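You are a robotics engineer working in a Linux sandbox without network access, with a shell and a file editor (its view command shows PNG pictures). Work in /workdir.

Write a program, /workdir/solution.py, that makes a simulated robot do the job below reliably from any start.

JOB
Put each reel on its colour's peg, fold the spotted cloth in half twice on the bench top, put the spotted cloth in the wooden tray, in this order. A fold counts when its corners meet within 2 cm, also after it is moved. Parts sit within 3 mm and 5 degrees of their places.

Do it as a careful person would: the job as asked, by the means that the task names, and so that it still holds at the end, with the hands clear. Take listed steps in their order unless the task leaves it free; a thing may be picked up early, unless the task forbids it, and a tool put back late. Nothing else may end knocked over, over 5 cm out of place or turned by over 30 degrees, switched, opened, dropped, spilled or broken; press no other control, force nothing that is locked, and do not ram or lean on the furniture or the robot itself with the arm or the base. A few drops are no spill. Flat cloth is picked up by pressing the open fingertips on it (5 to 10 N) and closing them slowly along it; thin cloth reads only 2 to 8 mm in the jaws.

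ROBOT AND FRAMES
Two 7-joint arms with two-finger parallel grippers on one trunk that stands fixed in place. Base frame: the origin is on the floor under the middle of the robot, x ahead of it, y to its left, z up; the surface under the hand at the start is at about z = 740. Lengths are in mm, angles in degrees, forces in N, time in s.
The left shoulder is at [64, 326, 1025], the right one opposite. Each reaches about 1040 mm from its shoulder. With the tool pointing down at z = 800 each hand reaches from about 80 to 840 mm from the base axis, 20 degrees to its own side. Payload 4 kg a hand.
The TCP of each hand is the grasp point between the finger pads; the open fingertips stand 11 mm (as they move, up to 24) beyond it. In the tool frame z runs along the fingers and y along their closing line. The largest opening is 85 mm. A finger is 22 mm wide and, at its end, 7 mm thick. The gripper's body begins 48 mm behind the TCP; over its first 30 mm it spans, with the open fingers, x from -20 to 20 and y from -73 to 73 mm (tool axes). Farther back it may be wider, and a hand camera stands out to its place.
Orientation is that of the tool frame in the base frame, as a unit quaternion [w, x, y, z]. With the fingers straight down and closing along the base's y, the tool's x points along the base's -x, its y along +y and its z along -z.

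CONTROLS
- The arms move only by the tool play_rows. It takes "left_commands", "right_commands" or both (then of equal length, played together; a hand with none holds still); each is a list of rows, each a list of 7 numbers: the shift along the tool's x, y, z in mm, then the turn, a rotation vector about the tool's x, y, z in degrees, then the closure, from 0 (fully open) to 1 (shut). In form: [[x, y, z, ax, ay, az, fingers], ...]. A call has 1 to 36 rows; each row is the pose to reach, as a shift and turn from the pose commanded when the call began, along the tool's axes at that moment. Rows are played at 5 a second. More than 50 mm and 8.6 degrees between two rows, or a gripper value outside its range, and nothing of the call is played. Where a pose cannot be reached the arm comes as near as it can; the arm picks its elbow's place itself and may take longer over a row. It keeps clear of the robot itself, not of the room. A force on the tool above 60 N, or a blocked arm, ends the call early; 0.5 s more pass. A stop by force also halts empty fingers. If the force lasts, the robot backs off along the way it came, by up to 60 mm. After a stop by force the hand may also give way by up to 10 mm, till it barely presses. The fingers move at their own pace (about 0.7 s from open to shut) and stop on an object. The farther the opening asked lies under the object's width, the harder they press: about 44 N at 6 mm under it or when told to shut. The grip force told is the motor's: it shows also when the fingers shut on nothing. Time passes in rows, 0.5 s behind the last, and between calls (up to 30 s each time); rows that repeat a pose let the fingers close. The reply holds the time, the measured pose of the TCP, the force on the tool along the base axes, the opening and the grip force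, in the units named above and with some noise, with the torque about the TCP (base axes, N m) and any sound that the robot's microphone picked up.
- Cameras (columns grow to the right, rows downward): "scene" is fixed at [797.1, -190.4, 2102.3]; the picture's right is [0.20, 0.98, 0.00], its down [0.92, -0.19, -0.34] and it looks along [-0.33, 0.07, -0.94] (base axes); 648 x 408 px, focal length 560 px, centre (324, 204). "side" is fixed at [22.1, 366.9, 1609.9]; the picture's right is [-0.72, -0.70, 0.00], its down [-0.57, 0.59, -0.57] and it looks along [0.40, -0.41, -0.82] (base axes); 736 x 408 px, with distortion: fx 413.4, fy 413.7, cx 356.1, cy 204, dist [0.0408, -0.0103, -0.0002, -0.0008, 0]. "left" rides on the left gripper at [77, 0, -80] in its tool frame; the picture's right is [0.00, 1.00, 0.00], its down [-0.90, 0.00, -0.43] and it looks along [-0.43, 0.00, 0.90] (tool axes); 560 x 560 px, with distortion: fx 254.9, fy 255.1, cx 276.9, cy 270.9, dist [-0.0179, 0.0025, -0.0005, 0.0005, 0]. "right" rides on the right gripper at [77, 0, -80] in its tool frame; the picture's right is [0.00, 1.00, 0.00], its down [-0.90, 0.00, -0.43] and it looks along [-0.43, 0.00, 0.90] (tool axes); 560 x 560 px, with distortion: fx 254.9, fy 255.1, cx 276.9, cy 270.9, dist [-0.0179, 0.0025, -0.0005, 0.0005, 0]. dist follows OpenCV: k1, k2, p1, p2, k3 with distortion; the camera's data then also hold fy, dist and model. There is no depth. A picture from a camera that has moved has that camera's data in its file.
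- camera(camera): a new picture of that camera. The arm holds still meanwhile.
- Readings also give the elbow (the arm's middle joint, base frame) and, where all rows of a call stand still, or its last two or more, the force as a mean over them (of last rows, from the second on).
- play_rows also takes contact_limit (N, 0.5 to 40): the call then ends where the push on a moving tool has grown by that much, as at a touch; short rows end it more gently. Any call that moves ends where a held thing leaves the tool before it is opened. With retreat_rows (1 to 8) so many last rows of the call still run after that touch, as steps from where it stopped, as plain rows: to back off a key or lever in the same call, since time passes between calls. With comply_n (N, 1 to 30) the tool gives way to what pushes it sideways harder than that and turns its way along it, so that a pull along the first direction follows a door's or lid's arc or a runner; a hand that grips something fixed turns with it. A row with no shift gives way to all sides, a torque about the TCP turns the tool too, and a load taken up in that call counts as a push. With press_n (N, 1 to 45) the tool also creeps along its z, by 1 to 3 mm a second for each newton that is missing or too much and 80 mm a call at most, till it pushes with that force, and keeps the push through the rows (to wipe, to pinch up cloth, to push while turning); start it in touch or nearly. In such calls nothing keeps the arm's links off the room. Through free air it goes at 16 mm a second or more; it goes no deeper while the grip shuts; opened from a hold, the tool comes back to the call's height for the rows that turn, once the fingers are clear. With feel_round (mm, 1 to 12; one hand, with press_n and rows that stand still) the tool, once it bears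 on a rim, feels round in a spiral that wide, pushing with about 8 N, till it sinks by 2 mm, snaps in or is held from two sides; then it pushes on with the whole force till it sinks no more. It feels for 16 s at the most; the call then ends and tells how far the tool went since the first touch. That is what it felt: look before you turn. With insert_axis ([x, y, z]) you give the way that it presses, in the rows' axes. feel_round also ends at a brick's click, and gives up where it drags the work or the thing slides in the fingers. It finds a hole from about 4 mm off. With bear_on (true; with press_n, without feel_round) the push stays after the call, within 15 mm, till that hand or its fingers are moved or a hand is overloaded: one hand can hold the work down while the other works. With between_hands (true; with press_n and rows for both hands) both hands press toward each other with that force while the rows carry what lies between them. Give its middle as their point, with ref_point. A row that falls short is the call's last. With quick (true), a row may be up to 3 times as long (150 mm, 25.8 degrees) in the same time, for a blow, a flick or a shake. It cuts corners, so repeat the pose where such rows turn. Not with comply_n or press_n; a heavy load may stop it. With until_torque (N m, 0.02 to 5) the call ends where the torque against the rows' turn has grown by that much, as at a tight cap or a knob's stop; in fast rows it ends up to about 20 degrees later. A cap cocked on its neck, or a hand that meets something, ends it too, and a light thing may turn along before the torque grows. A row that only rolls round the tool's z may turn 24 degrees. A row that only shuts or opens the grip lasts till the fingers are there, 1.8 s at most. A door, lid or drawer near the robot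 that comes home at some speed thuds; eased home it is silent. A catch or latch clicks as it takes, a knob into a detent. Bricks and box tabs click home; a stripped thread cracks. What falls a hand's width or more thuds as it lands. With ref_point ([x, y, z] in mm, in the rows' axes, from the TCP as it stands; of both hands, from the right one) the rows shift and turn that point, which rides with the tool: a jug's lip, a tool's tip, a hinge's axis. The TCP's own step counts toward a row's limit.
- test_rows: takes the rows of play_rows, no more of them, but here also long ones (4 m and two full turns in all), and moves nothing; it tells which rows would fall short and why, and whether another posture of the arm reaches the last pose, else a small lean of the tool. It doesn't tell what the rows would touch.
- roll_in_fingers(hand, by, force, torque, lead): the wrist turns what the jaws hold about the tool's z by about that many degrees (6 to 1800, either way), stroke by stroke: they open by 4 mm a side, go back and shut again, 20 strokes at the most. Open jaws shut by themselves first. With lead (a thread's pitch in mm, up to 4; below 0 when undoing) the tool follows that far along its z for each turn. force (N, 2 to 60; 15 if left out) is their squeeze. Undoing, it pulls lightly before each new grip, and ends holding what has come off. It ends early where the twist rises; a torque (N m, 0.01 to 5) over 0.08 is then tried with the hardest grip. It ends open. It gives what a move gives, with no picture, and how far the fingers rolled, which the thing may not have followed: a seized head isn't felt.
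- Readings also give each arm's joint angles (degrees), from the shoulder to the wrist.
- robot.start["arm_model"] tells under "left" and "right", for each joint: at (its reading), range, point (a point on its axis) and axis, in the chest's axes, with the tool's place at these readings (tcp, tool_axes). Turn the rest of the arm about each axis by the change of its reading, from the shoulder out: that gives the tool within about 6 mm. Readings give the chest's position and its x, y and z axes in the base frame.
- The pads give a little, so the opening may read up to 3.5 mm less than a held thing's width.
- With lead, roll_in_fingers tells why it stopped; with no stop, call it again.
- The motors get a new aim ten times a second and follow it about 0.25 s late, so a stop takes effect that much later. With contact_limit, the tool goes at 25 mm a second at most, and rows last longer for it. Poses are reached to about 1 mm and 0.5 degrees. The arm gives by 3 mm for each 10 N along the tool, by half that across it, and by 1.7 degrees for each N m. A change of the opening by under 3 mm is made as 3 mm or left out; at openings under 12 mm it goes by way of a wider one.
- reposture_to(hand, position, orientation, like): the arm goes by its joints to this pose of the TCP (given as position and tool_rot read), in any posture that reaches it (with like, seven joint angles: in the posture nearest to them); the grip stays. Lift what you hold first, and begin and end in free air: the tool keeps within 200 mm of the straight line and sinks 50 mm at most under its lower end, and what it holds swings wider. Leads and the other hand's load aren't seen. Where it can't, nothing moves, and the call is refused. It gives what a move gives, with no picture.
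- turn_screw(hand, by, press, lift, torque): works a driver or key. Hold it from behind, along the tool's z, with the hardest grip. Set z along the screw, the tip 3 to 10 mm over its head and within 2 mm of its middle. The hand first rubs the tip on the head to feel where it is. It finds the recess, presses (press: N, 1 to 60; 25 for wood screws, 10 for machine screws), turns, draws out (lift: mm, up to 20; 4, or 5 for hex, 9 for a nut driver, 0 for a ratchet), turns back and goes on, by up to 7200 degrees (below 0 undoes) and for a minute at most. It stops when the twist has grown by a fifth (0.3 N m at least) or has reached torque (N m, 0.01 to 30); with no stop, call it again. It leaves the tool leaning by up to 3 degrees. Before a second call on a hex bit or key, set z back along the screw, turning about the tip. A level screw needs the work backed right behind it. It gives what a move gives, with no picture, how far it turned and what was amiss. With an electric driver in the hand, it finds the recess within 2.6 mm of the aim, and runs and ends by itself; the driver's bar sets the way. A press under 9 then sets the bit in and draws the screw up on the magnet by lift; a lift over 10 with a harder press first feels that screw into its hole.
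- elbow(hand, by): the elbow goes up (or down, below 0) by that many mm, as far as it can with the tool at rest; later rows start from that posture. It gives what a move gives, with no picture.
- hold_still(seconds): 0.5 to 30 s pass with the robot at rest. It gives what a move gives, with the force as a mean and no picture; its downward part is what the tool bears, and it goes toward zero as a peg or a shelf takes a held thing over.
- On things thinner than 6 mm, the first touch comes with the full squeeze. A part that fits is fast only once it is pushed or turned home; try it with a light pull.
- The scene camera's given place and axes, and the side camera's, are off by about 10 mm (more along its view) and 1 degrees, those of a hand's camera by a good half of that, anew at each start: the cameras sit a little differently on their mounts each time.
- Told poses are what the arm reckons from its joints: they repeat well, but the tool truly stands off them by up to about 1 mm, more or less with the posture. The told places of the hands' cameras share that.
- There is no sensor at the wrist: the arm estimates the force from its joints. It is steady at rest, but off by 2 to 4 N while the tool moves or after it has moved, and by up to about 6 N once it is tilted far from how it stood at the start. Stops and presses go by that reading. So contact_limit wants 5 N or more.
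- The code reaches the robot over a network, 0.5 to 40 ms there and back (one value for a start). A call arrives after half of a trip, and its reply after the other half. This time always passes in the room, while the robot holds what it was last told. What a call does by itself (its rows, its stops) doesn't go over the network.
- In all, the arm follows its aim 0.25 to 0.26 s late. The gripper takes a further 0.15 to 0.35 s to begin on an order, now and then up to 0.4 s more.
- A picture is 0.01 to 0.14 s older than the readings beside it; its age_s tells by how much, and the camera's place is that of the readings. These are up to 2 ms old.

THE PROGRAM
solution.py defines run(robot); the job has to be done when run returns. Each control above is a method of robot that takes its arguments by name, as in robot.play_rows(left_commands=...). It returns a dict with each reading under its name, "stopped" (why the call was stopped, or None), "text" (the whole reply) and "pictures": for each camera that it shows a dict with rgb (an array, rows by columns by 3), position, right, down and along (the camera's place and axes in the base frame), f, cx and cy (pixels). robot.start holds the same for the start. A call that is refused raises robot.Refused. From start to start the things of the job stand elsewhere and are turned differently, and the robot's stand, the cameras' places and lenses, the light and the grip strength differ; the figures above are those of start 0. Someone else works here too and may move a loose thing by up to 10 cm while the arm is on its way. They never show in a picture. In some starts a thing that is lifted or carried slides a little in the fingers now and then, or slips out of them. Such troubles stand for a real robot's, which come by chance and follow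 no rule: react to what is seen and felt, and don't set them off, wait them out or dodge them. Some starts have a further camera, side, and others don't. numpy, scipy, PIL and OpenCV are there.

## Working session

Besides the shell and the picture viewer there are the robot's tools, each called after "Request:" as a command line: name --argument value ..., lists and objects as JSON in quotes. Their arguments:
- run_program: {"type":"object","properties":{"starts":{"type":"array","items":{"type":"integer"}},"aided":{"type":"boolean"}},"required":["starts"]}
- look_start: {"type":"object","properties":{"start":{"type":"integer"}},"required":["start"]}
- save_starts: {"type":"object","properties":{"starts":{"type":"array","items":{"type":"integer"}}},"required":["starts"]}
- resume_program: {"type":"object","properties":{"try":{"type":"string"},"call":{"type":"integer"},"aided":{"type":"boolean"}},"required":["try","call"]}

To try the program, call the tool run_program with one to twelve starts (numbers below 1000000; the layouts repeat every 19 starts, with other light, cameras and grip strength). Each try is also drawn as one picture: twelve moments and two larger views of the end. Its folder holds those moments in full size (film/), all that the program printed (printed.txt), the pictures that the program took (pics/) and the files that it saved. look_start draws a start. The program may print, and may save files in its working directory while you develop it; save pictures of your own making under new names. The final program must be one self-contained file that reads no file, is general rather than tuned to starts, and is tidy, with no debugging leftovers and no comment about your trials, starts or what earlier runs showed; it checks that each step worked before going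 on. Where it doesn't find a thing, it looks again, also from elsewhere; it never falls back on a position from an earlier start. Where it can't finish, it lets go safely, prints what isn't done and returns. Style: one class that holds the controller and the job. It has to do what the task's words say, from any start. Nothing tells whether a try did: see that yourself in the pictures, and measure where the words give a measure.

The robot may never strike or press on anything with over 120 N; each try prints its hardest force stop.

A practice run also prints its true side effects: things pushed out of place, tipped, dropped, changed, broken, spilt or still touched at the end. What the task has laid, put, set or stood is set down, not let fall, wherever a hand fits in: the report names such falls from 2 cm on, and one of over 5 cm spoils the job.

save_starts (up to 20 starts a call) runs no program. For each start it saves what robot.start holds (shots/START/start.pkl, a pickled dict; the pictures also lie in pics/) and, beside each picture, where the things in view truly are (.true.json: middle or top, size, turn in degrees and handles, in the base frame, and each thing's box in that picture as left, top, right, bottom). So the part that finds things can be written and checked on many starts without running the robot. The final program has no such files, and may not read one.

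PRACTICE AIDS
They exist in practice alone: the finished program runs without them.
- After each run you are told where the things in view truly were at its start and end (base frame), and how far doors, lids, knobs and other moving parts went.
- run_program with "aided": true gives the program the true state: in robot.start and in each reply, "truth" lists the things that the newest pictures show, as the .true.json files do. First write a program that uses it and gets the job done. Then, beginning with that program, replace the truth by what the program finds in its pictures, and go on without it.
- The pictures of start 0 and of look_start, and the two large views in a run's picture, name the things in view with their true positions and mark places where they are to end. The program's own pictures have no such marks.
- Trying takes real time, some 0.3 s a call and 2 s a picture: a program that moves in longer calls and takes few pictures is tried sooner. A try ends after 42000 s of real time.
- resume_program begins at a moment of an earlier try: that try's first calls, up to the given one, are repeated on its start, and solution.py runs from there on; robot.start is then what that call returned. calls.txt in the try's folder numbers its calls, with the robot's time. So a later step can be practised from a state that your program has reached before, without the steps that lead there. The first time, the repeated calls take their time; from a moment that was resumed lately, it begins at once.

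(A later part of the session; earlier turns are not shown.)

Request:
run_program --starts '[255,256,259,260,262,264,265,276,270,267,280,282]'

```text
start 255: the program ran to its end; ended at 559 s after 395 calls; force stops 0; side effects: none; picture: runs/137_start255/film.png
truly, at the start (base frame, mm): red waxed thread reel middle [442.0, 280.0, 769.0], turned 138.0 degrees; yellow waxed thread reel middle [602.0, 228.0, 754.0], turned -92.0 degrees; blue waxed thread reel middle [255.0, 270.0, 754.0], turned 96.0 degrees; green waxed thread reel middle [343.0, 266.0, 769.0], turned -67.0 degrees; black waxed thread reel middle [520.0, 238.0, 769.0], turned -38.0 degrees; spotted cloth middle [524.0, -117.0, 741.0], its own corners [[456.0, 114.0, 748.0], [314.0, -217.0, 742.0], [590.0, -321.0, 772.0], [728.0, -9.0, 742.0]], 100% lying open; bench top top [635.0, -155.0, 740.0], turned -90.0 degrees; sewing tray top [436.0, -404.0, 745.0], turned -102.0 degrees; reel board middle [435.0, 200.0, 747.0], turned -90.0 degrees; reel stand middle [435.0, 160.0, 771.0], turned -90.0 degrees; wooden tray middle [436.0, -404.0, 752.0], turned -102.0 degrees
truly, at the end (base frame, mm): red waxed thread reel middle [337.0, 159.0, 783.0], turned 138.0 degrees; yellow waxed thread reel middle [386.0, 159.0, 783.0], turned -15.0 degrees; blue waxed thread reel middle [435.0, 159.0, 783.0], turned -35.0 degrees; green waxed thread reel middle [484.0, 159.0, 783.0], turned -67.0 degrees; black waxed thread reel middle [533.0, 159.0, 783.0], turned -39.0 degrees; spotted cloth middle [441.0, -409.0, 749.0], its own corners [[380.0, -305.0, 749.0], [382.0, -317.0, 752.0], [384.0, -316.0, 746.0], [391.0, -317.0, 748.0]], 27% lying open; bench top top [635.0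, -155.0, 740.0], turned -90.0 degrees; sewing tray top [436.0, -404.0, 745.0], turned -102.0 degrees; wooden tray middle [436.0, -404.0, 752.0], turned -102.0 degrees; reel stand middle [435.0, 160.0, 771.0], turned -90.0 degrees; reel board middle [435.0, 200.0, 747.0], turned -90.0 degrees; teal t-shirt middle [629.0, -646.0, 772.0], its own corners (two of the hem, then the upper outer ends) [[541.0, -654.0, 742.0], [614.0, -641.0, 741.0], [674.0, -744.0, 741.0], [570.0, -570.0, 741.0]], the middle of its top edge [716.0, -669.0, 742.0], 21% lying open
Trying again: no room for the hand.
Done.

start 256: the program ran to its end; ended at 435 s after 310 calls; force stops 0; side effects: none; picture: runs/137_start256/film.png
truly, at the start (base frame, mm): red waxed thread reel middle [490.0, 263.0, 769.0], turned 51.0 degrees; yellow waxed thread reel middle [606.0, 226.0, 769.0], turned -14.0 degrees; blue waxed thread reel middle [352.0, 268.0, 769.0], turned 127.0 degrees; green waxed thread reel middle [426.0, 245.0, 769.0], turned -90.0 degrees; black waxed thread reel middle [544.0, 245.0, 769.0], turned -90.0 degrees; spotted cloth middle [543.0, -103.0, 742.0], its own corners [[418.0, 106.0, 741.0], [366.0, -253.0, 741.0], [648.0, -301.0, 753.0], [713.0, 54.0, 742.0]], 100% lying open; bench top top [685.0, -155.0, 740.0], turned -90.0 degrees; sewing tray top [520.0, -401.0, 745.0], turned -80.0 degrees; reel stand middle [485.0, 160.0, 771.0], turned -90.0 degrees; reel board middle [485.0, 200.0, 747.0], turned -90.0 degrees
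truly, at the end (base frame, mm): red waxed thread reel middle [388.0, 161.0, 783.0], turned 51.0 degrees; yellow waxed thread reel middle [437.0, 161.0, 783.0], turned -5.0 degrees; blue waxed thread reel middle [486.0, 161.0, 783.0], turned 128.0 degrees; green waxed thread reel middle [534.0, 161.0, 783.0], turned -90.0 degrees; black waxed thread reel middle [584.0, 161.0, 783.0], turned -90.0 degrees; spotted cloth middle [514.0, -407.0, 749.0], its own corners [[420.0, -335.0, 749.0], [424.0, -349.0, 752.0], [420.0, -346.0, 746.0], [425.0, -344.0, 748.0]], 27% lying open; bench top top [685.0, -155.0, 740.0], turned -90.0 degrees; sewing tray top [520.0, -401.0, 745.0], turned -80.0 degrees; wooden tray middle [520.0, -401.0, 752.0], turned -80.0 degrees; reel stand middle [485.0, 160.0, 771.0], turned -90.0 degrees; reel board middle [485.0, 200.0, 747.0], turned -90.0 degrees; teal t-shirt middle [679.0, -646.0, 772.0], its own corners (two of the hem, then the upper outer ends) [[591.0, -654.0, 742.0], [664.0, -641.0, 741.0], [724.0, -744.0, 741.0], [620.0, -570.0, 741.0]], the middle of its top edge [766.0, -669.0, 742.0], 21% lying open
Done.

start 259: the program ran to its end; ended at 547 s after 373 calls; force stops 0; side effects: none; picture: runs/137_start259/film.png
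truly, at the start (base frame, mm): red waxed thread reel middle [264.0, 166.0, 769.0], turned 9.0 degrees; yellow waxed thread reel middle [512.0, 160.0, 769.0], turned -104.0 degrees; blue waxed thread reel middle [276.0, 222.0, 769.0], turned 127.0 degrees; green waxed thread reel middle [414.0, 178.0, 769.0], turned 33.0 degrees; black waxed thread reel middle [387.0, 274.0, 754.0], turned -4.0 degrees; spotted cloth middle [454.0, -183.0, 741.0], its own corners [[326.0, 25.0, 741.0], [277.0, -335.0, 741.0], [574.0, -383.0, 741.0], [622.0, -24.0, 742.0]], 100% lying open; bench top top [585.0, -205.0, 740.0], turned -90.0 degrees; sewing tray top [357.0, -503.0, 745.0], turned -88.0 degrees; reel board middle [385.0, 150.0, 747.0], turned -90.0 degrees; reel stand middle [385.0, 110.0, 771.0], turned -90.0 degrees
truly, at the end (base frame, mm): red waxed thread reel middle [288.0, 110.0, 783.0], turned 70.0 degrees; yellow waxed thread reel middle [337.0, 110.0, 783.0], turned -104.0 degrees; blue waxed thread reel middle [386.0, 111.0, 783.0], turned 128.0 degrees; green waxed thread reel middle [435.0, 111.0, 783.0], turned 33.0 degrees; black waxed thread reel middle [484.0, 111.0, 783.0], turned -54.0 degrees; spotted cloth middle [359.0, -511.0, 749.0], its own corners [[275.0, -425.0, 749.0], [278.0, -438.0, 753.0], [280.0, -434.0, 746.0], [285.0, -434.0, 748.0]], 27% lying open; bench top top [585.0, -205.0, 740.0], turned -90.0 degrees; sewing tray top [357.0, -503.0, 745.0], turned -88.0 degrees; wooden tray middle [357.0, -503.0, 752.0], turned -88.0 degrees; reel stand middle [386.0, 111.0, 771.0], turned -90.0 degrees; reel board middle [385.0, 150.0, 747.0], turned -90.0 degrees; teal t-shirt middle [579.0, -696.0, 772.0], its own corners (two of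 the hem, then the upper outer ends) [[492.0, -703.0, 742.0], [564.0, -691.0, 741.0], [624.0, -794.0, 741.0], [520.0, -620.0, 741.0]], the middle of its top edge [666.0, -719.0, 742.0], 21% lying open
Done.

start 260: the program ran to its end; ended at 448 s after 326 calls; force stops 0; side effects: none; picture: runs/137_start260/film.png
truly, at the start (base frame, mm): red waxed thread reel middle [540.0, 95.0, 769.0], turned -34.0 degrees; yellow waxed thread reel middle [603.0, 95.0, 769.0], turned -90.0 degrees; blue waxed thread reel middle [367.0, 95.0, 769.0], turned -90.0 degrees; green waxed thread reel middle [442.0, 128.0, 769.0], turned 178.0 degrees; black waxed thread reel middle [644.0, 41.0, 760.0], turned 107.0 degrees; spotted cloth middle [553.0, -245.0, 741.0], its own corners [[476.0, -17.0, 758.0], [346.0, -352.0, 741.0], [623.0, -467.0, 741.0], [753.0, -130.0, 742.0]], 100% lying open; bench top top [685.0, -305.0, 740.0], turned -90.0 degrees; sewing tray top [441.0, -555.0, 745.0], turned -94.0 degrees; reel stand middle [485.0, 10.0, 771.0], turned -90.0 degrees; reel board middle [485.0, 50.0, 747.0], turned -90.0 degrees; wooden tray middle [441.0, -555.0, 752.0], turned -94.0 degrees
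truly, at the end (base frame, mm): red waxed thread reel middle [387.0, 10.0, 783.0], turned -35.0 degrees; yellow waxed thread reel middle [436.0, 10.0, 783.0], turned -92.0 degrees; blue waxed thread reel middle [485.0, 10.0, 783.0], turned -91.0 degrees; green waxed thread reel middle [535.0, 10.0, 783.0], turned 178.0 degrees; black waxed thread reel middle [583.0, 10.0, 783.0], turned 106.0 degrees; spotted cloth middle [439.0, -558.0, 750.0], its own corners [[359.0, -470.0, 750.0], [362.0, -481.0, 752.0], [359.0, -478.0, 746.0], [368.0, -478.0, 748.0]], 27% lying open; bench top top [685.0, -305.0, 740.0], turned -90.0 degrees; sewing tray top [441.0, -555.0, 745.0], turned -94.0 degrees; wooden tray middle [441.0, -555.0, 752.0], turned -94.0 degrees; reel stand middle [485.0, 10.0, 771.0], turned -90.0 degrees; reel board middle [485.0, 50.0, 747.0], turned -90.0 degrees; teal t-shirt middle [679.0, -796.0, 772.0], its own corners (two of the hem, then the upper outer ends) [[592.0, -803.0, 742.0], [664.0, -791.0, 741.0], [725.0, -894.0, 741.0], [620.0, -720.0, 741.0]], the middle of its top edge [766.0, -819.0, 742.0], 21% lying open
Done.

start 262: the program ran to its end; ended at 498 s after 351 calls; force stops 0; side effects: none; picture: runs/137_start262/film.png
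truly, at the start (base frame, mm): red waxed thread reel middle [535.0, 245.0, 769.0], turned -90.0 degrees; yellow waxed thread reel middle [579.0, 317.0, 755.0], turned -11.0 degrees; blue waxed thread reel middle [427.0, 211.0, 769.0], turned -176.0 degrees; green waxed thread reel middle [480.0, 211.0, 769.0], turned 164.0 degrees; black waxed thread reel middle [666.0, 222.0, 769.0], turned -171.0 degrees; spotted cloth middle [588.0, -108.0, 741.0], its own corners [[496.0, 115.0, 751.0], [390.0, -228.0, 741.0], [673.0, -324.0, 741.0], [779.0, 21.0, 742.0]], 100% lying open; bench top top [735.0, -155.0, 740.0], turned -90.0 degrees; sewing tray top [512.0, -425.0, 745.0], turned -93.0 degrees; reel stand middle [535.0, 160.0, 771.0], turned -90.0 degrees; reel board middle [535.0, 200.0, 747.0], turned -90.0 degrees; wooden tray middle [512.0, -425.0, 752.0], turned -93.0 degrees
truly, at the end (base frame, mm): red waxed thread reel middle [437.0, 161.0, 783.0], turned -90.0 degrees; yellow waxed thread reel middle [486.0, 161.0, 783.0], turned -1.0 degrees; blue waxed thread reel middle [535.0, 161.0, 783.0], turned -127.0 degrees; green waxed thread reel middle [583.0, 161.0, 783.0], turned 165.0 degrees; black waxed thread reel middle [633.0, 161.0, 783.0], turned -169.0 degrees; spotted cloth middle [507.0, -430.0, 749.0], its own corners [[424.0, -343.0, 750.0], [428.0, -358.0, 752.0], [426.0, -353.0, 746.0], [430.0, -354.0, 748.0]], 27% lying open; bench top top [735.0, -155.0, 740.0], turned -90.0 degrees; sewing tray top [512.0, -425.0, 745.0], turned -93.0 degrees; wooden tray middle [512.0, -425.0, 752.0], turned -93.0 degrees; reel stand middle [535.0, 160.0, 771.0], turned -90.0 degrees; reel board middle [535.0, 200.0, 747.0], turned -90.0 degrees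; teal t-shirt middle [729.0, -646.0, 772.0], its own corners (two of the hem, then the upper outer ends) [[642.0, -653.0, 742.0], [714.0, -641.0, 741.0], [774.0, -744.0, 741.0], [670.0, -570.0, 741.0]], the middle of its top edge [816.0, -669.0, 742.0], 21% lying open
Done.

start 264: the program ran to its end; ended at 511 s after 347 calls; force stops 0; side effects: none; picture: runs/137_start264/film.png
truly, at the start (base frame, mm): red waxed thread reel middle [691.0, 1.0, 760.0], turned 29.0 degrees; yellow waxed thread reel middle [698.0, 137.0, 754.0], turned 93.0 degrees; blue waxed thread reel middle [401.0, 176.0, 769.0], turned -104.0 degrees; green waxed thread reel middle [451.0, 117.0, 769.0], turned 136.0 degrees; black waxed thread reel middle [468.0, 211.0, 754.0], turned 176.0 degrees; spotted cloth middle [559.0, -215.0, 741.0], its own corners [[484.0, 15.0, 750.0], [352.0, -320.0, 741.0], [628.0, -437.0, 741.0], [759.0, -100.0, 742.0]], 100% lying open; bench top top [735.0, -255.0, 740.0], turned -90.0 degrees; sewing tray top [507.0, -560.0, 745.0], turned -87.0 degrees; reel stand middle [535.0, 60.0, 771.0], turned -90.0 degrees; reel board middle [535.0, 100.0, 747.0], turned -90.0 degrees
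truly, at the end (base frame, mm): red waxed thread reel middle [436.0, 59.0, 783.0], turned 29.0 degrees; yellow waxed thread reel middle [485.0, 59.0, 783.0], turned 95.0 degrees; blue waxed thread reel middle [535.0, 59.0, 783.0], turned -105.0 degrees; green waxed thread reel middle [583.0, 59.0, 783.0], turned -155.0 degrees; black waxed thread reel middle [633.0, 59.0, 783.0], turned 94.0 degrees; spotted cloth middle [509.0, -564.0, 749.0], its own corners [[421.0, -482.0, 749.0], [425.0, -491.0, 752.0], [426.0, -493.0, 746.0], [432.0, -491.0, 748.0]], 27% lying open; bench top top [735.0, -255.0, 740.0], turned -90.0 degrees; sewing tray top [507.0, -560.0, 745.0], turned -87.0 degrees; wooden tray middle [507.0, -560.0, 752.0], turned -87.0 degrees; reel stand middle [535.0, 60.0, 771.0], turned -90.0 degrees; reel board middle [535.0, 100.0, 747.0], turned -90.0 degrees; teal t-shirt middle [729.0, -746.0, 772.0], its own corners (two of the hem, then the upper outer ends) [[642.0, -753.0, 742.0], [714.0, -741.0, 741.0], [774.0, -844.0, 741.0], [670.0, -670.0, 741.0]], the middle of its top edge [816.0, -769.0, 742.0], 21% lying open
Done.

start 265: the program ran to its end; ended at 481 s after 333 calls; force stops 0; side effects: none; picture: runs/137_start265/film.png
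truly, at the start (base frame, mm): red waxed thread reel middle [535.0, 95.0, 769.0], turned -90.0 degrees; yellow waxed thread reel middle [538.0, 173.0, 754.0], turned -1.0 degrees; blue waxed thread reel middle [379.0, 146.0, 760.0], turned 69.0 degrees; green waxed thread reel middle [647.0, 77.0, 769.0], turned -173.0 degrees; black waxed thread reel middle [459.0, 117.0, 769.0], turned -6.0 degrees; spotted cloth middle [526.0, -290.0, 742.0], its own corners [[465.0, -55.0, 741.0], [313.0, -384.0, 740.0], [586.0, -471.0, 795.0], [733.0, -189.0, 742.0]], 100% lying open; bench top top [735.0, -305.0, 740.0], turned -90.0 degrees; sewing tray top [497.0, -577.0, 745.0], turned -95.0 degrees; reel board middle [535.0, 50.0, 747.0], turned -90.0 degrees; reel stand middle [535.0, 10.0, 771.0], turned -90.0 degrees; wooden tray middle [497.0, -577.0, 752.0], turned -95.0 degrees
truly, at the end (base frame, mm): red waxed thread reel middle [437.0, 9.0, 783.0], turned -90.0 degrees; yellow waxed thread reel middle [485.0, 9.0, 783.0], turned -23.0 degrees; blue waxed thread reel middle [535.0, 9.0, 783.0], turned 71.0 degrees; green waxed thread reel middle [583.0, 9.0, 783.0], turned -163.0 degrees; black waxed thread reel middle [633.0, 9.0, 783.0], turned -7.0 degrees; spotted cloth middle [495.0, -579.0, 749.0], its own corners [[419.0, -486.0, 749.0], [424.0, -501.0, 752.0], [418.0, -498.0, 746.0], [424.0, -495.0, 747.0]], 27% lying open; bench top top [735.0, -305.0, 740.0], turned -90.0 degrees; sewing tray top [497.0, -577.0, 745.0], turned -95.0 degrees; wooden tray middle [497.0, -577.0, 752.0], turned -95.0 degrees; reel stand middle [535.0, 10.0, 771.0], turned -90.0 degrees; reel board middle [535.0, 50.0, 747.0], turned -90.0 degrees; teal t-shirt middle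 [729.0, -796.0, 772.0], its own corners (two of the hem, then the upper outer ends) [[641.0, -804.0, 742.0], [714.0, -791.0, 741.0], [774.0, -894.0, 741.0], [670.0, -720.0, 741.0]], the middle of its top edge [816.0, -819.0, 742.0], 21% lying open
Done.

start 276: the program ran to its end; ended at 600 s after 396 calls; force stops 0; side effects: none; picture: runs/137_start276/film.png
truly, at the start (base frame, mm): red waxed thread reel middle [391.0, 276.0, 754.0], turned -5.0 degrees; yellow waxed thread reel middle [325.0, 230.0, 769.0], turned -177.0 degrees; blue waxed thread reel middle [234.0, 246.0, 760.0], turned 47.0 degrees; green waxed thread reel middle [544.0, 140.0, 760.0], turned -27.0 degrees; black waxed thread reel middle [471.0, 189.0, 769.0], turned -109.0 degrees; spotted cloth middle [442.0, -106.0, 741.0], its own corners [[332.0, 105.0, 754.0], [253.0, -240.0, 741.0], [544.0, -316.0, 741.0], [621.0, 38.0, 742.0]], 100% lying open; bench top top [585.0, -205.0, 740.0], turned -90.0 degrees; sewing tray top [333.0, -463.0, 745.0], turned -89.0 degrees; reel stand middle [384.0, 134.0, 769.0], turned 91.0 degrees; reel board middle [385.0, 150.0, 747.0], turned -90.0 degrees; wooden tray middle [333.0, -463.0, 752.0], turned -89.0 degrees
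truly, at the end (base frame, mm): red waxed thread reel middle [290.0, 119.0, 783.0], turned 5.0 degrees; yellow waxed thread reel middle [339.0, 119.0, 783.0], turned -177.0 degrees; blue waxed thread reel middle [388.0, 119.0, 783.0], turned 51.0 degrees; green waxed thread reel middle [437.0, 119.0, 783.0], turned -27.0 degrees; black waxed thread reel middle [487.0, 119.0, 783.0], turned -109.0 degrees; spotted cloth middle [337.0, -467.0, 749.0], its own corners [[253.0, -385.0, 750.0], [254.0, -395.0, 752.0], [255.0, -393.0, 746.0], [264.0, -391.0, 748.0]], 27% lying open; bench top top [585.0, -205.0, 740.0], turned -90.0 degrees; sewing tray top [333.0, -463.0, 745.0], turned -89.0 degrees; wooden tray middle [333.0, -463.0, 752.0], turned -89.0 degrees; reel stand middle [388.0, 119.0, 771.0], turned -90.0 degrees; reel board middle [388.0, 158.0, 747.0], turned -90.0 degrees; teal t-shirt middle [579.0, -696.0, 772.0], its own corners (two of the hem, then the upper outer ends) [[492.0, -703.0, 742.0], [564.0, -691.0, 741.0], [624.0, -794.0, 741.0], [520.0, -620.0, 741.0]], the middle of its top edge [666.0, -719.0, 742.0], 21% lying open
Done.

start 270: the program ran to its end; ended at 658 s after 511 calls; force stops 0; side effects: none; picture: runs/137_start270/film.png
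truly, at the start (base frame, mm): red waxed thread reel middle [382.0, 173.0, 769.0], turned 170.0 degrees; yellow waxed thread reel middle [562.0, 138.0, 754.0], turned 92.0 degrees; blue waxed thread reel middle [313.0, 222.0, 754.0], turned 1.0 degrees; green waxed thread reel middle [332.0, 139.0, 769.0], turned 77.0 degrees; black waxed thread reel middle [225.0, 161.0, 760.0], turned 166.0 degrees; spotted cloth middle [420.0, -163.0, 741.0], its own corners [[348.0, 64.0, 750.0], [211.0, -265.0, 741.0], [486.0, -387.0, 741.0], [620.0, -51.0, 742.0]], 100% lying open; bench top top [585.0, -255.0, 740.0], turned -90.0 degrees; sewing tray top [352.0, -515.0, 745.0], turned -89.0 degrees; reel board middle [385.0, 100.0, 747.0], turned -90.0 degrees; reel stand middle [385.0, 57.0, 775.0], turned -89.0 degrees; wooden tray middle [352.0, -515.0, 752.0], turned -89.0 degrees
truly, at the end (base frame, mm): red waxed thread reel middle [299.0, 97.0, 771.0], turned 171.0 degrees; yellow waxed thread reel middle [331.0, 60.0, 783.0], turned 43.0 degrees; blue waxed thread reel middle [380.0, 61.0, 783.0], turned -84.0 degrees; green waxed thread reel middle [430.0, 62.0, 783.0], turned 127.0 degrees; black waxed thread reel middle [478.0, 63.0, 783.0], turned 167.0 degrees; spotted cloth middle [432.0, -205.0, 741.0], its own corners [[357.0, 22.0, 756.0], [227.0, -307.0, 741.0], [498.0, -412.0, 748.0], [629.0, -92.0, 742.0]], 100% lying open; bench top top [585.0, -255.0, 740.0], turned -90.0 degrees; sewing tray top [352.0, -515.0, 745.0], turned -89.0 degrees; reel stand middle [381.0, 61.0, 771.0], turned -89.0 degrees; reel board middle [380.0, 101.0, 747.0], turned -89.0 degrees; wooden tray middle [352.0, -515.0, 752.0], turned -89.0 degrees; teal t-shirt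 middle [579.0, -746.0, 772.0], its own corners (two of the hem, then the upper outer ends) [[492.0, -753.0, 742.0], [564.0, -741.0, 741.0], [624.0, -844.0, 741.0], [520.0, -670.0, 741.0]], the middle of its top edge [666.0, -769.0, 742.0], 21% lying open
Trying again: the green reel slipped out of the fingers.
Trying again: the red reel slipped out of the fingers.
Trying again: no room for the hand.
Trying again: no room for the hand.
Trying again: no room for the hand.
Trying again: no room for the hand.
Trying again: no room for the hand.
Trying again: no room for the hand.
Trying again: no room for the hand.
Trying again: no room for the hand.
Trying again: no room for the hand.
Trying again: no room for the hand.
Trying again: no room for the hand.
Trying again: no room for the hand.
Trying again: no room for the hand.
Trying again: no room for the hand.
Trying again: no room for the hand.
Trying again: no room for the hand.
Trying again: no room for the hand.
Trying again: no room for the hand.
Stopped: not all reels are on their pegs. Not done: the reels on their pegs, the cloth folded twice, the cloth in the tray.

start 267: the program ran to its end; ended at 649 s after 452 calls; force stops 0; side effects: none; picture: runs/137_start267/film.png
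truly, at the start (base frame, mm): red waxed thread reel middle [313.0, 4.0, 754.0], turned -89.0 degrees; yellow waxed thread reel middle [478.0, 118.0, 769.0], turned -160.0 degrees; blue waxed thread reel middle [329.0, 127.0, 760.0], turned -171.0 degrees; green waxed thread reel middle [424.0, 154.0, 764.0], turned 129.0 degrees; black waxed thread reel middle [534.0, 74.0, 769.0], turned -113.0 degrees; spotted cloth middle [568.0, -244.0, 741.0], its own corners [[479.0, -20.0, 757.0], [367.0, -361.0, 741.0], [650.0, -462.0, 741.0], [761.0, -118.0, 742.0]], 100% lying open; bench top top [685.0, -305.0, 740.0], turned -90.0 degrees; sewing tray top [490.0, -573.0, 745.0], turned -90.0 degrees; reel board middle [485.0, 50.0, 747.0], turned -90.0 degrees; reel stand middle [485.0, 10.0, 771.0], turned -90.0 degrees; wooden tray middle [490.0, -573.0, 752.0], turned -90.0 degrees
truly, at the end (base frame, mm): red waxed thread reel middle [384.0, 10.0, 783.0], turned 45.0 degrees; yellow waxed thread reel middle [433.0, 9.0, 783.0], turned -161.0 degrees; blue waxed thread reel middle [482.0, 9.0, 783.0], turned -163.0 degrees; green waxed thread reel middle [531.0, 9.0, 783.0], turned -165.0 degrees; black waxed thread reel middle [580.0, 9.0, 783.0], turned -73.0 degrees; spotted cloth middle [493.0, -579.0, 749.0], its own corners [[409.0, -492.0, 749.0], [412.0, -507.0, 752.0], [416.0, -502.0, 746.0], [420.0, -501.0, 748.0]], 27% lying open; bench top top [685.0, -305.0, 740.0], turned -90.0 degrees; sewing tray top [490.0, -573.0, 745.0], turned -90.0 degrees; wooden tray middle [490.0, -573.0, 752.0], turned -90.0 degrees; reel stand middle [482.0, 9.0, 771.0], turned -90.0 degrees; reel board middle [483.0, 50.0, 747.0], turned -90.0 degrees; teal t-shirt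 middle [679.0, -796.0, 772.0], its own corners (two of the hem, then the upper outer ends) [[591.0, -804.0, 742.0], [664.0, -791.0, 741.0], [724.0, -894.0, 741.0], [620.0, -720.0, 741.0]], the middle of its top edge [766.0, -819.0, 742.0], 21% lying open
Done.

start 280: the program ran to its end; ended at 470 s after 336 calls; force stops 0; side effects: none; picture: runs/137_start280/film.png
truly, at the start (base frame, mm): red waxed thread reel middle [488.0, 164.0, 769.0], turned 33.0 degrees; yellow waxed thread reel middle [603.0, 145.0, 769.0], turned -90.0 degrees; blue waxed thread reel middle [302.0, 131.0, 755.0], turned -88.0 degrees; green waxed thread reel middle [426.0, 145.0, 769.0], turned -90.0 degrees; black waxed thread reel middle [544.0, 145.0, 769.0], turned -90.0 degrees; spotted cloth middle [497.0, -232.0, 742.0], its own corners [[409.0, -6.0, 741.0], [297.0, -350.0, 741.0], [575.0, -438.0, 752.0], [691.0, -107.0, 742.0]], 100% lying open; bench top top [685.0, -255.0, 740.0], turned -90.0 degrees; sewing tray top [494.0, -515.0, 745.0], turned -84.0 degrees; reel stand middle [485.0, 60.0, 771.0], turned -90.0 degrees; reel board middle [485.0, 100.0, 747.0], turned -90.0 degrees
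truly, at the end (base frame, mm): red waxed thread reel middle [387.0, 59.0, 783.0], turned 33.0 degrees; yellow waxed thread reel middle [436.0, 59.0, 783.0], turned -90.0 degrees; blue waxed thread reel middle [485.0, 60.0, 783.0], turned -104.0 degrees; green waxed thread reel middle [534.0, 61.0, 783.0], turned -89.0 degrees; black waxed thread reel middle [583.0, 60.0, 783.0], turned -89.0 degrees; spotted cloth middle [495.0, -522.0, 749.0], its own corners [[405.0, -444.0, 749.0], [409.0, -455.0, 752.0], [408.0, -456.0, 746.0], [414.0, -454.0, 748.0]], 27% lying open; bench top top [685.0, -255.0, 740.0], turned -90.0 degrees; sewing tray top [494.0, -515.0, 745.0], turned -84.0 degrees; wooden tray middle [494.0, -515.0, 752.0], turned -84.0 degrees; reel stand middle [485.0, 60.0, 771.0], turned -90.0 degrees; reel board middle [485.0, 100.0, 747.0], turned -90.0 degrees; teal t-shirt middle [679.0, -746.0, 772.0], its own corners (two of the hem, then the upper outer ends) [[591.0, -754.0, 742.0], [664.0, -741.0, 741.0], [724.0, -844.0, 741.0], [620.0, -670.0, 741.0]], the middle of its top edge [766.0, -769.0, 742.0], 21% lying open
Done.

start 282: the program ran to its end; ended at 582 s after 405 calls; force stops 0; side effects: none; picture: runs/137_start282/film.png
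truly, at the start (base frame, mm): red waxed thread reel middle [348.0, 177.0, 769.0], turned -172.0 degrees; yellow waxed thread reel middle [552.0, 195.0, 769.0], turned -90.0 degrees; blue waxed thread reel middle [261.0, 112.0, 754.0], turned -81.0 degrees; green waxed thread reel middle [359.0, 271.0, 754.0], turned -21.0 degrees; black waxed thread reel middle [427.0, 198.0, 769.0], turned 152.0 degrees; spotted cloth middle [478.0, -113.0, 741.0], its own corners [[398.0, 112.0, 750.0], [274.0, -221.0, 741.0], [552.0, -334.0, 741.0], [675.0, 7.0, 742.0]], 100% lying open; bench top top [635.0, -205.0, 740.0], turned -90.0 degrees; sewing tray top [408.0, -497.0, 745.0], turned -89.0 degrees; reel stand middle [435.0, 105.0, 775.0], turned -90.0 degrees; reel board middle [435.0, 150.0, 747.0], turned -90.0 degrees; wooden tray middle [408.0, -497.0, 752.0], turned -89.0 degrees
truly, at the end (base frame, mm): red waxed thread reel middle [337.0, 113.0, 783.0], turned -161.0 degrees; yellow waxed thread reel middle [387.0, 114.0, 783.0], turned -89.0 degrees; blue waxed thread reel middle [436.0, 114.0, 783.0], turned -85.0 degrees; green waxed thread reel middle [485.0, 114.0, 783.0], turned 66.0 degrees; black waxed thread reel middle [533.0, 115.0, 783.0], turned 153.0 degrees; spotted cloth middle [406.0, -496.0, 750.0], its own corners [[325.0, -408.0, 749.0], [328.0, -424.0, 752.0], [324.0, -419.0, 746.0], [330.0, -419.0, 748.0]], 27% lying open; bench top top [635.0, -205.0, 740.0], turned -90.0 degrees; sewing tray top [408.0, -497.0, 745.0], turned -89.0 degrees; wooden tray middle [408.0, -497.0, 752.0], turned -89.0 degrees; reel stand middle [436.0, 113.0, 771.0], turned -90.0 degrees; reel board middle [435.0, 153.0, 747.0], turned -90.0 degrees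; teal t-shirt middle [629.0, -696.0, 772.0], its own corners (two of the hem, then the upper outer ends) [[542.0, -703.0, 742.0], [614.0, -691.0, 741.0], [674.0, -794.0, 741.0], [570.0, -620.0, 741.0]], the middle of its top edge [716.0, -719.0, 742.0], 21% lying open
Done.
```

```bash
cd /workdir && sed -n 900,1260p solution.py
```

```text
        return 268 < min(lengths) and max(lengths) < 720

    def best_pose(self, choices, ignored=None):
        """Of (pose, drawback) pairs, the left hand's reachable pose with the best clearance less drawback."""
        rated = []
        for target, drawback in choices:
            room = self.comfortable("left", target) and self.clearance(target, ignored)
            if room > 1:
                rated.append((drawback - min(room, 12), target))
        for _, target in sorted(rated, key=lambda pair: pair[0])[:8]:
            if self.can_reach({"left": [moved(target, Z * 90), target]}):
                return target
        raise self.Trouble("no room for the hand")

    def grip_for(self, colour):
        """A standing reel is taken by its top, a lying one aslant so that it can be turned upright."""
        reel = self.reels[colour]
        axis = reel.turn.apply(Z)
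        if abs(axis[2]) > 0.75:
            yaws = range(-20, 300, 10) if axis[2] > 0.99 else (bearing(axis) + np.array([70, 90, 270, 290])) % 360
            choices = [(pose(reel.place + 16 * axis, yaw, pitch, opening=46), abs(yaw - 180) / 60 + abs(pitch) / 4)
                       for yaw in yaws for pitch in (0, -12, 12, -24, 24)]
        else:
            yaws = (bearing(axis) + np.array([0, 180]) + 40) % 360 - 40
            choices = [(corner_pose(reel.place - depth * Z - 6 * np.sign(pitch) * heading(yaw), yaw, pitch, 44),
                        drawback + 2 * (11 - depth))
                       for yaw in yaws for pitch, drawback in ((32, 0), (-50, 2), (24, 4), (-42, 6))
                       for depth in (11, 4)]
        return self.best_pose(choices, colour)

    def hover(self, target):
        """Take the left hand above a pose, at a height that clears the reels."""
        self.rise("left")
        self.go({"left": pose(at_height(target, CARRY_Z), *target[3:])})

    def reach_for(self, colour):
        """Go above a reel and give its grip. If a close look doesn't find it there, look for it from all sides."""
        for _ in range(2):
            grip, reel = self.grip_for(colour), self.reels[colour]
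            self.hover(moved(grip, opening=FULL_OPENING))
            view = self.without_stand(self.look_from("left", moved(grip, Z * 48, FULL_OPENING)))
            again = self.fit(reel_shape(colour), [view], reel.place, reel.turn, [2, 2, 0, 0, 0, 0], 8)
            if again.fit > 0.3 and np.linalg.norm(again.place - reel.place) < 4:
                return grip
            views = [self.without_stand(view) for view in self.views_around(reel.place, 210)]
            self.reels[colour] = self.find_reel(colour, views, reel.place, 150)
            if not self.reels[colour]:
                break
        raise self.Trouble(f"the {colour} reel is not where it was seen")

    def descend(self, grip):
        """Lower the left hand gently to a grip; raise if it meets something on the way."""
        self.go({"left": moved(grip, Z * 42)}, settle=2)
        if self.play({"left": grip}, step=6, contact_limit=10):
            raise self.Trouble("the hand met something on its way down")

    def grasp(self, colour, grip, opening):
        """Go down to a grip and close to an opening, or a little farther if that gives no firm hold."""
        self.descend(grip)
        self.go({"left": moved(grip, opening=opening)}, settle=1)
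        if self.state["left_grip_force"] < 10:
            self.go({"left": moved(grip, opening=opening - 3.2)}, settle=2)
        if not self.holds_reel():
            self.release(grip[6])
            raise self.Trouble(f"the {colour} reel was missed")

    def pick(self, colour):
        """Grip a reel by its sides, and note its place and axis in the tool's frame."""
        self.grasp(colour, self.reach_for(colour), SIDE_GRIP)
        reel, (tcp, axes) = self.reels[colour], self.measured("left")
        self.held = (reel.place - tcp) @ axes * [1, 0, 1], unit(reel.turn.apply(Z) @ axes * [1, 0, 1])

    def holds_reel(self):
        return self.grips("left") and self.width("left") < self.aim["left"][6] + 8

    def upright_pose(self, middle, yaw, opening):
        """The hand's pose that holds the reel upright with its middle at a point."""
        offset, axis = self.held
        pitch = np.clip(wrap(np.degrees(np.arctan2(axis[0], axis[2])), 180), -54, 34)
        return pose(middle - attitude(yaw, pitch) @ offset, yaw, pitch, opening=opening)

    def low_way(self, colour, start, end):
        """The lowest level way on which the held reel passes clear from over one pose to over another."""
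        for height in np.linspace(start[2], max(start[2], CARRY_Z), 12):
            way = [pose(at_height(point, height), *point[3:]) for point in (start, end)]
            if all(self.clearance(moved(point, Z * -16), colour) > 9 for point in np.linspace(*way, 20)):
                break
        return way

    def carry_reel(self, colour, *goals):
        """Carry the held reel to some poses, clear of the bench's edge and no higher than its way asks."""
        lifted = moved(self.here("left"), Z * 12)
        inward = self.bench_edge() + 70 - lifted[0]
        way = self.low_way(colour, lifted, moved(lifted, X * inward)) if inward > 5 else []
        way += self.low_way(colour, way[-1] if way else lifted, goals[0])
        stop = self.play({"left": [*way, *goals]}, step=25, settle=1)
        if not self.holds_reel():
            raise self.Trouble(f"the {colour} reel slipped out of the fingers")
        if stop:
            raise self.Trouble(f"the {colour} reel was stopped on its way ({stop})")

    def release(self, opening):
        start = self.here("left")
        self.go({"left": moved(start, opening=opening)}, settle=1)
        self.go({"left": moved(start, Z * 45, opening)}, step=15)

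    def free_places(self, colour, distances):
        """The level places nearest to a reel, at these distances from the row of pegs, with no other reel near."""
        others = [reel.place for c, reel in self.reels.items() if reel and c != colour]
        places = [self.stand.place + [x, y, 0] for x, y in product(range(-120, 211, 30), distances)]
        places = [at_height(place, BOARD_Z if self.beyond_board(place) < 0 else BENCH_Z) for place in places
                  if abs(self.beyond_board(place)) > 19 and self.comfortable("left", pose(place + 36 * Z))
                  and all(np.linalg.norm(flat(other - place)) > 62 for other in others)]
        return sorted(places, key=lambda place: np.linalg.norm(place - self.reels[colour].place))[:24]

    def put_on_bench(self, colour, target):
        """Carry the held reel over a pose, and lower it till it touches."""
        target = moved(target, opening=self.aim["left"][6])
        self.carry_reel(colour, moved(target, Z * 16))
        self.play({"left": moved(target, Z * -8)}, step=2, contact_limit=6)

    def stand_up(self, colour):
        """Stand the held reel on a free place close by, since a reel that slips on its side can roll far."""
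        here = self.here("left")
        choices = [(self.upright_pose(place + Z * REEL_LENGTH / 2, yaw, 44),
                    np.linalg.norm(place - here[:3]) / 30 + abs(yaw - here[3]) / 60)
                   for place in self.free_places(colour, range(60, 211, 30)) for yaw in range(-20, 300, 20)]
        target = self.best_pose(choices, colour)
        self.put_on_bench(colour, target)
        self.release(44)
        self.reels[colour] = Part(target[:3] + attitude(*target[3:6]) @ self.held[0], Rotation.identity(), 0, 0)

    def any_grip(self, colour):
        """A grip on a lying reel, by its ends or its sides, that leans away from what stands beside it."""
        reel, choices = self.reels[colour], []
        for turn, twist, pitch, depth in product(range(0, 360, 90), (0, -10, 10), range(-44, 34, 11), (7, 2)):
            yaw = (bearing(reel.turn.apply(Z)) + turn + twist + 40) % 360 - 40
            opening = GRIP_PLAY + (END_GRIP if turn % 180 else SIDE_GRIP)
            choices.append((corner_pose(reel.place - depth * Z, yaw, pitch, opening),
                            abs(pitch) / 12 + abs(twist) / 2 - depth))
        return self.best_pose(choices, colour)

    def lay_clear(self, colour):
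        """Take a lying reel that can't be turned upright where it is, and lay it down on a free place."""
        reel, grip = self.reels[colour], self.any_grip(colour)
        offset = (reel.place - grip[:3]) @ attitude(*grip[3:6])
        choices = [(pose(place + Z * REEL_RADIUS - attitude(yaw, grip[4]) @ offset, yaw, *grip[4:]),
                    np.linalg.norm(place - reel.place) / 200 + abs(yaw - grip[3]) / 90)
                   for place in self.free_places(colour, [190]) for yaw in range(0, 360, 90)]
        target = self.best_pose(choices, colour)
        self.hover(grip)
        self.grasp(colour, grip, grip[6] - GRIP_PLAY)
        self.put_on_bench(colour, target)
        self.release(grip[6])

    def set_on_peg(self, colour):
        """Lower the held reel onto its peg. Where it meets the peg's tip, lift it and try a little to the side."""
        row = bearing(self.stand.turn.apply(X))
        choices = [(self.upright_pose(self.seat(colour), (row + yaw + 40) % 360 - 40, 40), abs(yaw - 180) / 60)
                   for yaw in (0, 20, 140, 160, 180, 200, 220)]
        target = moved(self.best_pose(choices, colour), opening=self.aim["left"][6])
        over = moved(target, Z * (PEG_LENGTH + 20))
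        self.carry_reel(colour, moved(over, Y * np.copysign(48, self.here("left")[1] - over[1])), over)
        for shift in PEG_SEARCH:
            trial = moved(target, (shift.real, shift.imag, 0))
            self.go({"left": pose(at_height(trial, self.here("left")[2]), *trial[3:])}, settle=1)
            stop = self.play({"left": moved(trial, Z * -7)}, step=2.5, contact_limit=6)
            if not stop or not self.holds_reel():
                break
            if self.here("left")[2] < target[2] + PEG_LENGTH / 2:
                self.stand = self.stand._replace(place=self.stand.place + 0.7 * flat(self.here("left") - target))
                self.release(40)
                self.seated.append(colour)
                del self.reels[colour]
                return
            self.go({"left": moved(self.here("left"), Z * 4)})
        raise self.Trouble(f"the {colour} reel does not go onto its peg")

    def put_reel(self, colour):
        try:
            self.pick(colour)
            if abs(self.reels[colour].turn.apply(Z)[2]) > 0.99:
                self.set_on_peg(colour)
            else:
                self.stand_up(colour)
        except self.Trouble:
            if self.holds_reel():
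                self.stand_up(colour)
            raise

    def right_stand(self):
        """Take a stand that lies on its side by its middle peg, and turn it up onto the place where its base was."""
        axis = self.stand.turn.apply(Z)
        peg, base = self.stand.place + 18 * axis, self.stand.place - STAND_BASE * axis
        yaw = (bearing(axis) + 220) % 360 - 40
        grip = corner_pose(peg - 8 * Z - 3 * heading(yaw), yaw, 34, opening=22)
        self.hover(grip)
        self.descend(grip)
        self.go({"left": moved(grip, opening=0)}, settle=1)
        tcp, axes = self.measured("left")
        way = []
        for angle in np.radians(np.linspace(0, 88, 9)):
            height = BOARD_Z + 10 + 20 * np.cos(angle) + 32 * np.sin(angle)
            point = at_height(peg + (base - peg) * np.sin(angle), height)
            pitch = grip[4] - np.degrees(angle)
            way.append(pose(point - attitude(yaw, pitch) @ ((peg - tcp) @ axes), yaw, pitch, opening=0))
        self.play({"left": way}, step=6, turn=5)
        if self.grips("left"):
            self.play({"left": moved(self.here("left"), Z * -14)}, step=2, contact_limit=6)
        self.release(22)

    def nudge_stand(self):
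        """Push a stand that rides on a rail of its frame toward its low side, so that it drops in."""
        row, axis = self.stand.turn.apply([X, Z])
        push = across(row) * np.sign(across(row) @ axis)
        start = tip_pose(at_height(self.stand.place - 38 * push, BOARD_Z + 9), bearing(push) % 360, opening=70)
        self.hover(start)
        self.descend(start)
        self.play({"left": moved(start, 17 * push)}, step=2, contact_limit=10)
        self.go({"left": moved(start, Z * 60)}, step=15)

    def square_stand(self, astray):
        """Grip the stand by its base, bring it to its frame if it is astray, and feel round till it drops in."""
        yaw = 180 + bearing(self.stand.turn.apply(X))
        grip = tip_pose(self.stand.place - Z * STAND_BASE / 2, yaw, opening=58)
        self.hover(grip)
        self.descend(grip)
        self.go({"left": moved(grip, opening=33)}, least=4, settle=2)
        if astray:
            over = tip_pose(at_height(self.frame, DISC_Z + 10), 180, opening=33)
            self.play({"left": [pose(at_height(grip, over[2]), yaw, opening=33), over]}, step=8, settle=1)
            self.play({"left": moved(self.here("left"), Z * -16)}, step=2, contact_limit=6)
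        if self.grips("left"):
            self.play({"left": self.here("left")}, least=4, press_n=8, feel_round=6)
        self.release(58)

    def draw_cloth_clear(self):
        """Slide the cloth along its diagonal, away from the stand."""
        corner = min(self.cloth.corners, key=lambda corner: np.linalg.norm(corner - self.stand.place))
        way = unit(self.cloth_middle - corner)
        start = tip_pose(at_height(self.cloth_middle + 130 * way, BENCH_Z), bearing(way), opening=60)
        self.park("left")
        self.go({"right": moved(start, Z * 120)})
        self.touch_down({"right": start})
        self.play({"right": moved(self.here("right"), 48 * way)}, step=4, press_n=7)
        self.go({"right": moved(self.here("right"), Z * 100)}, step=20)
        self.park("right")

    def seat_stand(self):
        """A stand that is out of its frame is put back, once the cloth is out from under it."""
        for attempt in range(8):
            self.survey_stand()
            lean = np.degrees(np.arccos(self.stand.turn.apply(Z)[2]))
            astray = np.linalg.norm(flat(self.stand.place - self.frame)) > 30
            if lean < 4 and (attempt == 0 or not astray and self.stand.place[2] < DISC_Z + 2.5):
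                return
            try:
                if attempt == 0:
                    self.draw_cloth_clear()
                elif lean > 45:
                    self.right_stand()
                elif lean > 4 and not astray:
                    self.nudge_stand()
                else:
                    self.square_stand(astray)
            except self.Trouble as trouble:
                print(f"Trying again: {trouble}.")
        print("The reel stand may not sit in its frame.")

    def put_reels(self):
        """Go round the loose reels till all are seated. One that stays lying is moved to a better place."""
        turns, searches = dict.fromkeys(COLOURS, 0), 0
        for _ in range(20):
            try:
                self.survey_reels()
                if not self.reels:
                    return
                if not any(self.reels.values()):
                    searches += 1
                    if searches > 4:
                        break
                    self.search_reels()
                found = [colour for colour, reel in self.reels.items() if reel]
                for colour in sorted(found, key=lambda colour: (turns[colour], self.reels[colour].place[1])):
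                    turns[colour] += 1
                    if turns[colour] % 3 == 0 and abs(self.reels[colour].turn.apply(Z)[2]) < 0.4:
                        self.lay_clear(colour)
                    else:
                        self.put_reel(colour)
            except self.Trouble as trouble:
                print(f"Trying again: {trouble}.")
                if self.grips("left"):
                    self.set_down()
        raise self.Trouble("not all reels are on their pegs")

    def search_reels(self):
        """Look farther afield for reels that were not seen around the stand."""
        for offset in ((0, 220), (0, -150), (220, 50), (-100, 50), (0, -350)):
            middle = self.stand.place + [*offset, 0]
            views = [self.without_stand(view) for view in self.views_around(middle, 230)]
            self.reels = {colour: self.find_reel(colour, views, middle, 200) for colour in self.reels}
            if any(self.reels.values()):
                return
        raise self.Trouble(f"the {' and '.join(self.reels)} reel is nowhere to be seen")

    # ------------------------------------------------------------------ handling the cloth

    def locate_tray(self):
        for offset in ((0, -600), (100, -500), (-60, -720), (250, -650)):
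            middle = self.stand.place + [*offset, 0]
            self.tray = self.find_tray(self.look_down("right", middle, 400, (-90, -180)), middle)
            if self.tray:
                return
        raise self.Trouble("the tray is nowhere to be seen")

    def top_layer(self, views, z, half=330):
        """The spots in view, and the flat cloth laid so that its own spots cover them."""
        seen = max((self.find_spots(view, self.cloth_middle, half, z) for view in views), key=len)
        match = match_spots(self.cloth.spots, seen)
        if not match:
            raise self.Trouble("the cloth's spots are not recognised")
        return seen[match[3]], Cloth(*(carried(points, *match[:2]) for points in self.cloth))

    def leaning(self, hand, point, yaw):
        """The pose with the shut fingertips at a point, leaning toward the shoulder as far as the reach asks.

        The left hand always leans to its own side, to keep its wrist clear of the right arm. The right hand leans
        back instead, since leaning to its side would roll the crease over.
        """
        least, sideways = (25, 28) if hand == "left" else (0, 0)
        poses = [tip_pose(point, yaw, max(lean - sideways, 0), -min(lean, sideways), 0) for lean in range(least, 60)]
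        return next((p for p in poses if np.linalg.norm(self.stretch(hand, p)) < 700), poses[-1])

    def room_ahead(self, hand, target):
        """How far a pose has to move ahead so that the wrist just keeps clear of the shoulder."""
        x, y, z = self.stretch(hand, target)
        return np.sqrt(max(264.0 ** 2 - y * y - z * z, 0)) - x

    def touch_down(self, grips):
        self.go({hand: moved(grip, Z * 22) for hand, grip in grips.items()}, settle=1)
        self.go({hand: moved(grip, Z * 4) for hand, grip in grips.items()}, step=6)
        self.play({hand: self.here(hand) for hand in grips}, least=6, press_n=7)

    def approach(self, spots, grips, z):
        """Go above poses that go with these spots, and correct the poses by a close look."""
        self.go({hand: [self.within_reach(hand, pose(at_height(grip, CARRY_Z + 15), *grip[3:6])),
                        moved(grip, Z * 60, FULL_OPENING)] for hand, grip in grips.items()}, settle=2)
        corrected = {}
        for hand, grip in grips.items():
            match = match_spots(spots, self.find_spots(self.snap(hand), grip, 150, z), least=6)
            place = carried(grip[:3], *match[:2]) if match else np.inf
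            if np.linalg.norm(place - grip[:3]) > 15:
                raise self.Trouble("the cloth is not where it was")
            corrected[hand] = pose(place, *grip[3:])
        return corrected

    def pinch(self, grips, drift=(0, 0, 0)):
        """Pinch the cloth up; the hands drift by so much while they shut."""
        self.touch_down(grips)
        self.play({hand: moved(self.here(hand), drift, 0) for hand in grips}, least=5, press_n=7)
        for _ in range(3):
```

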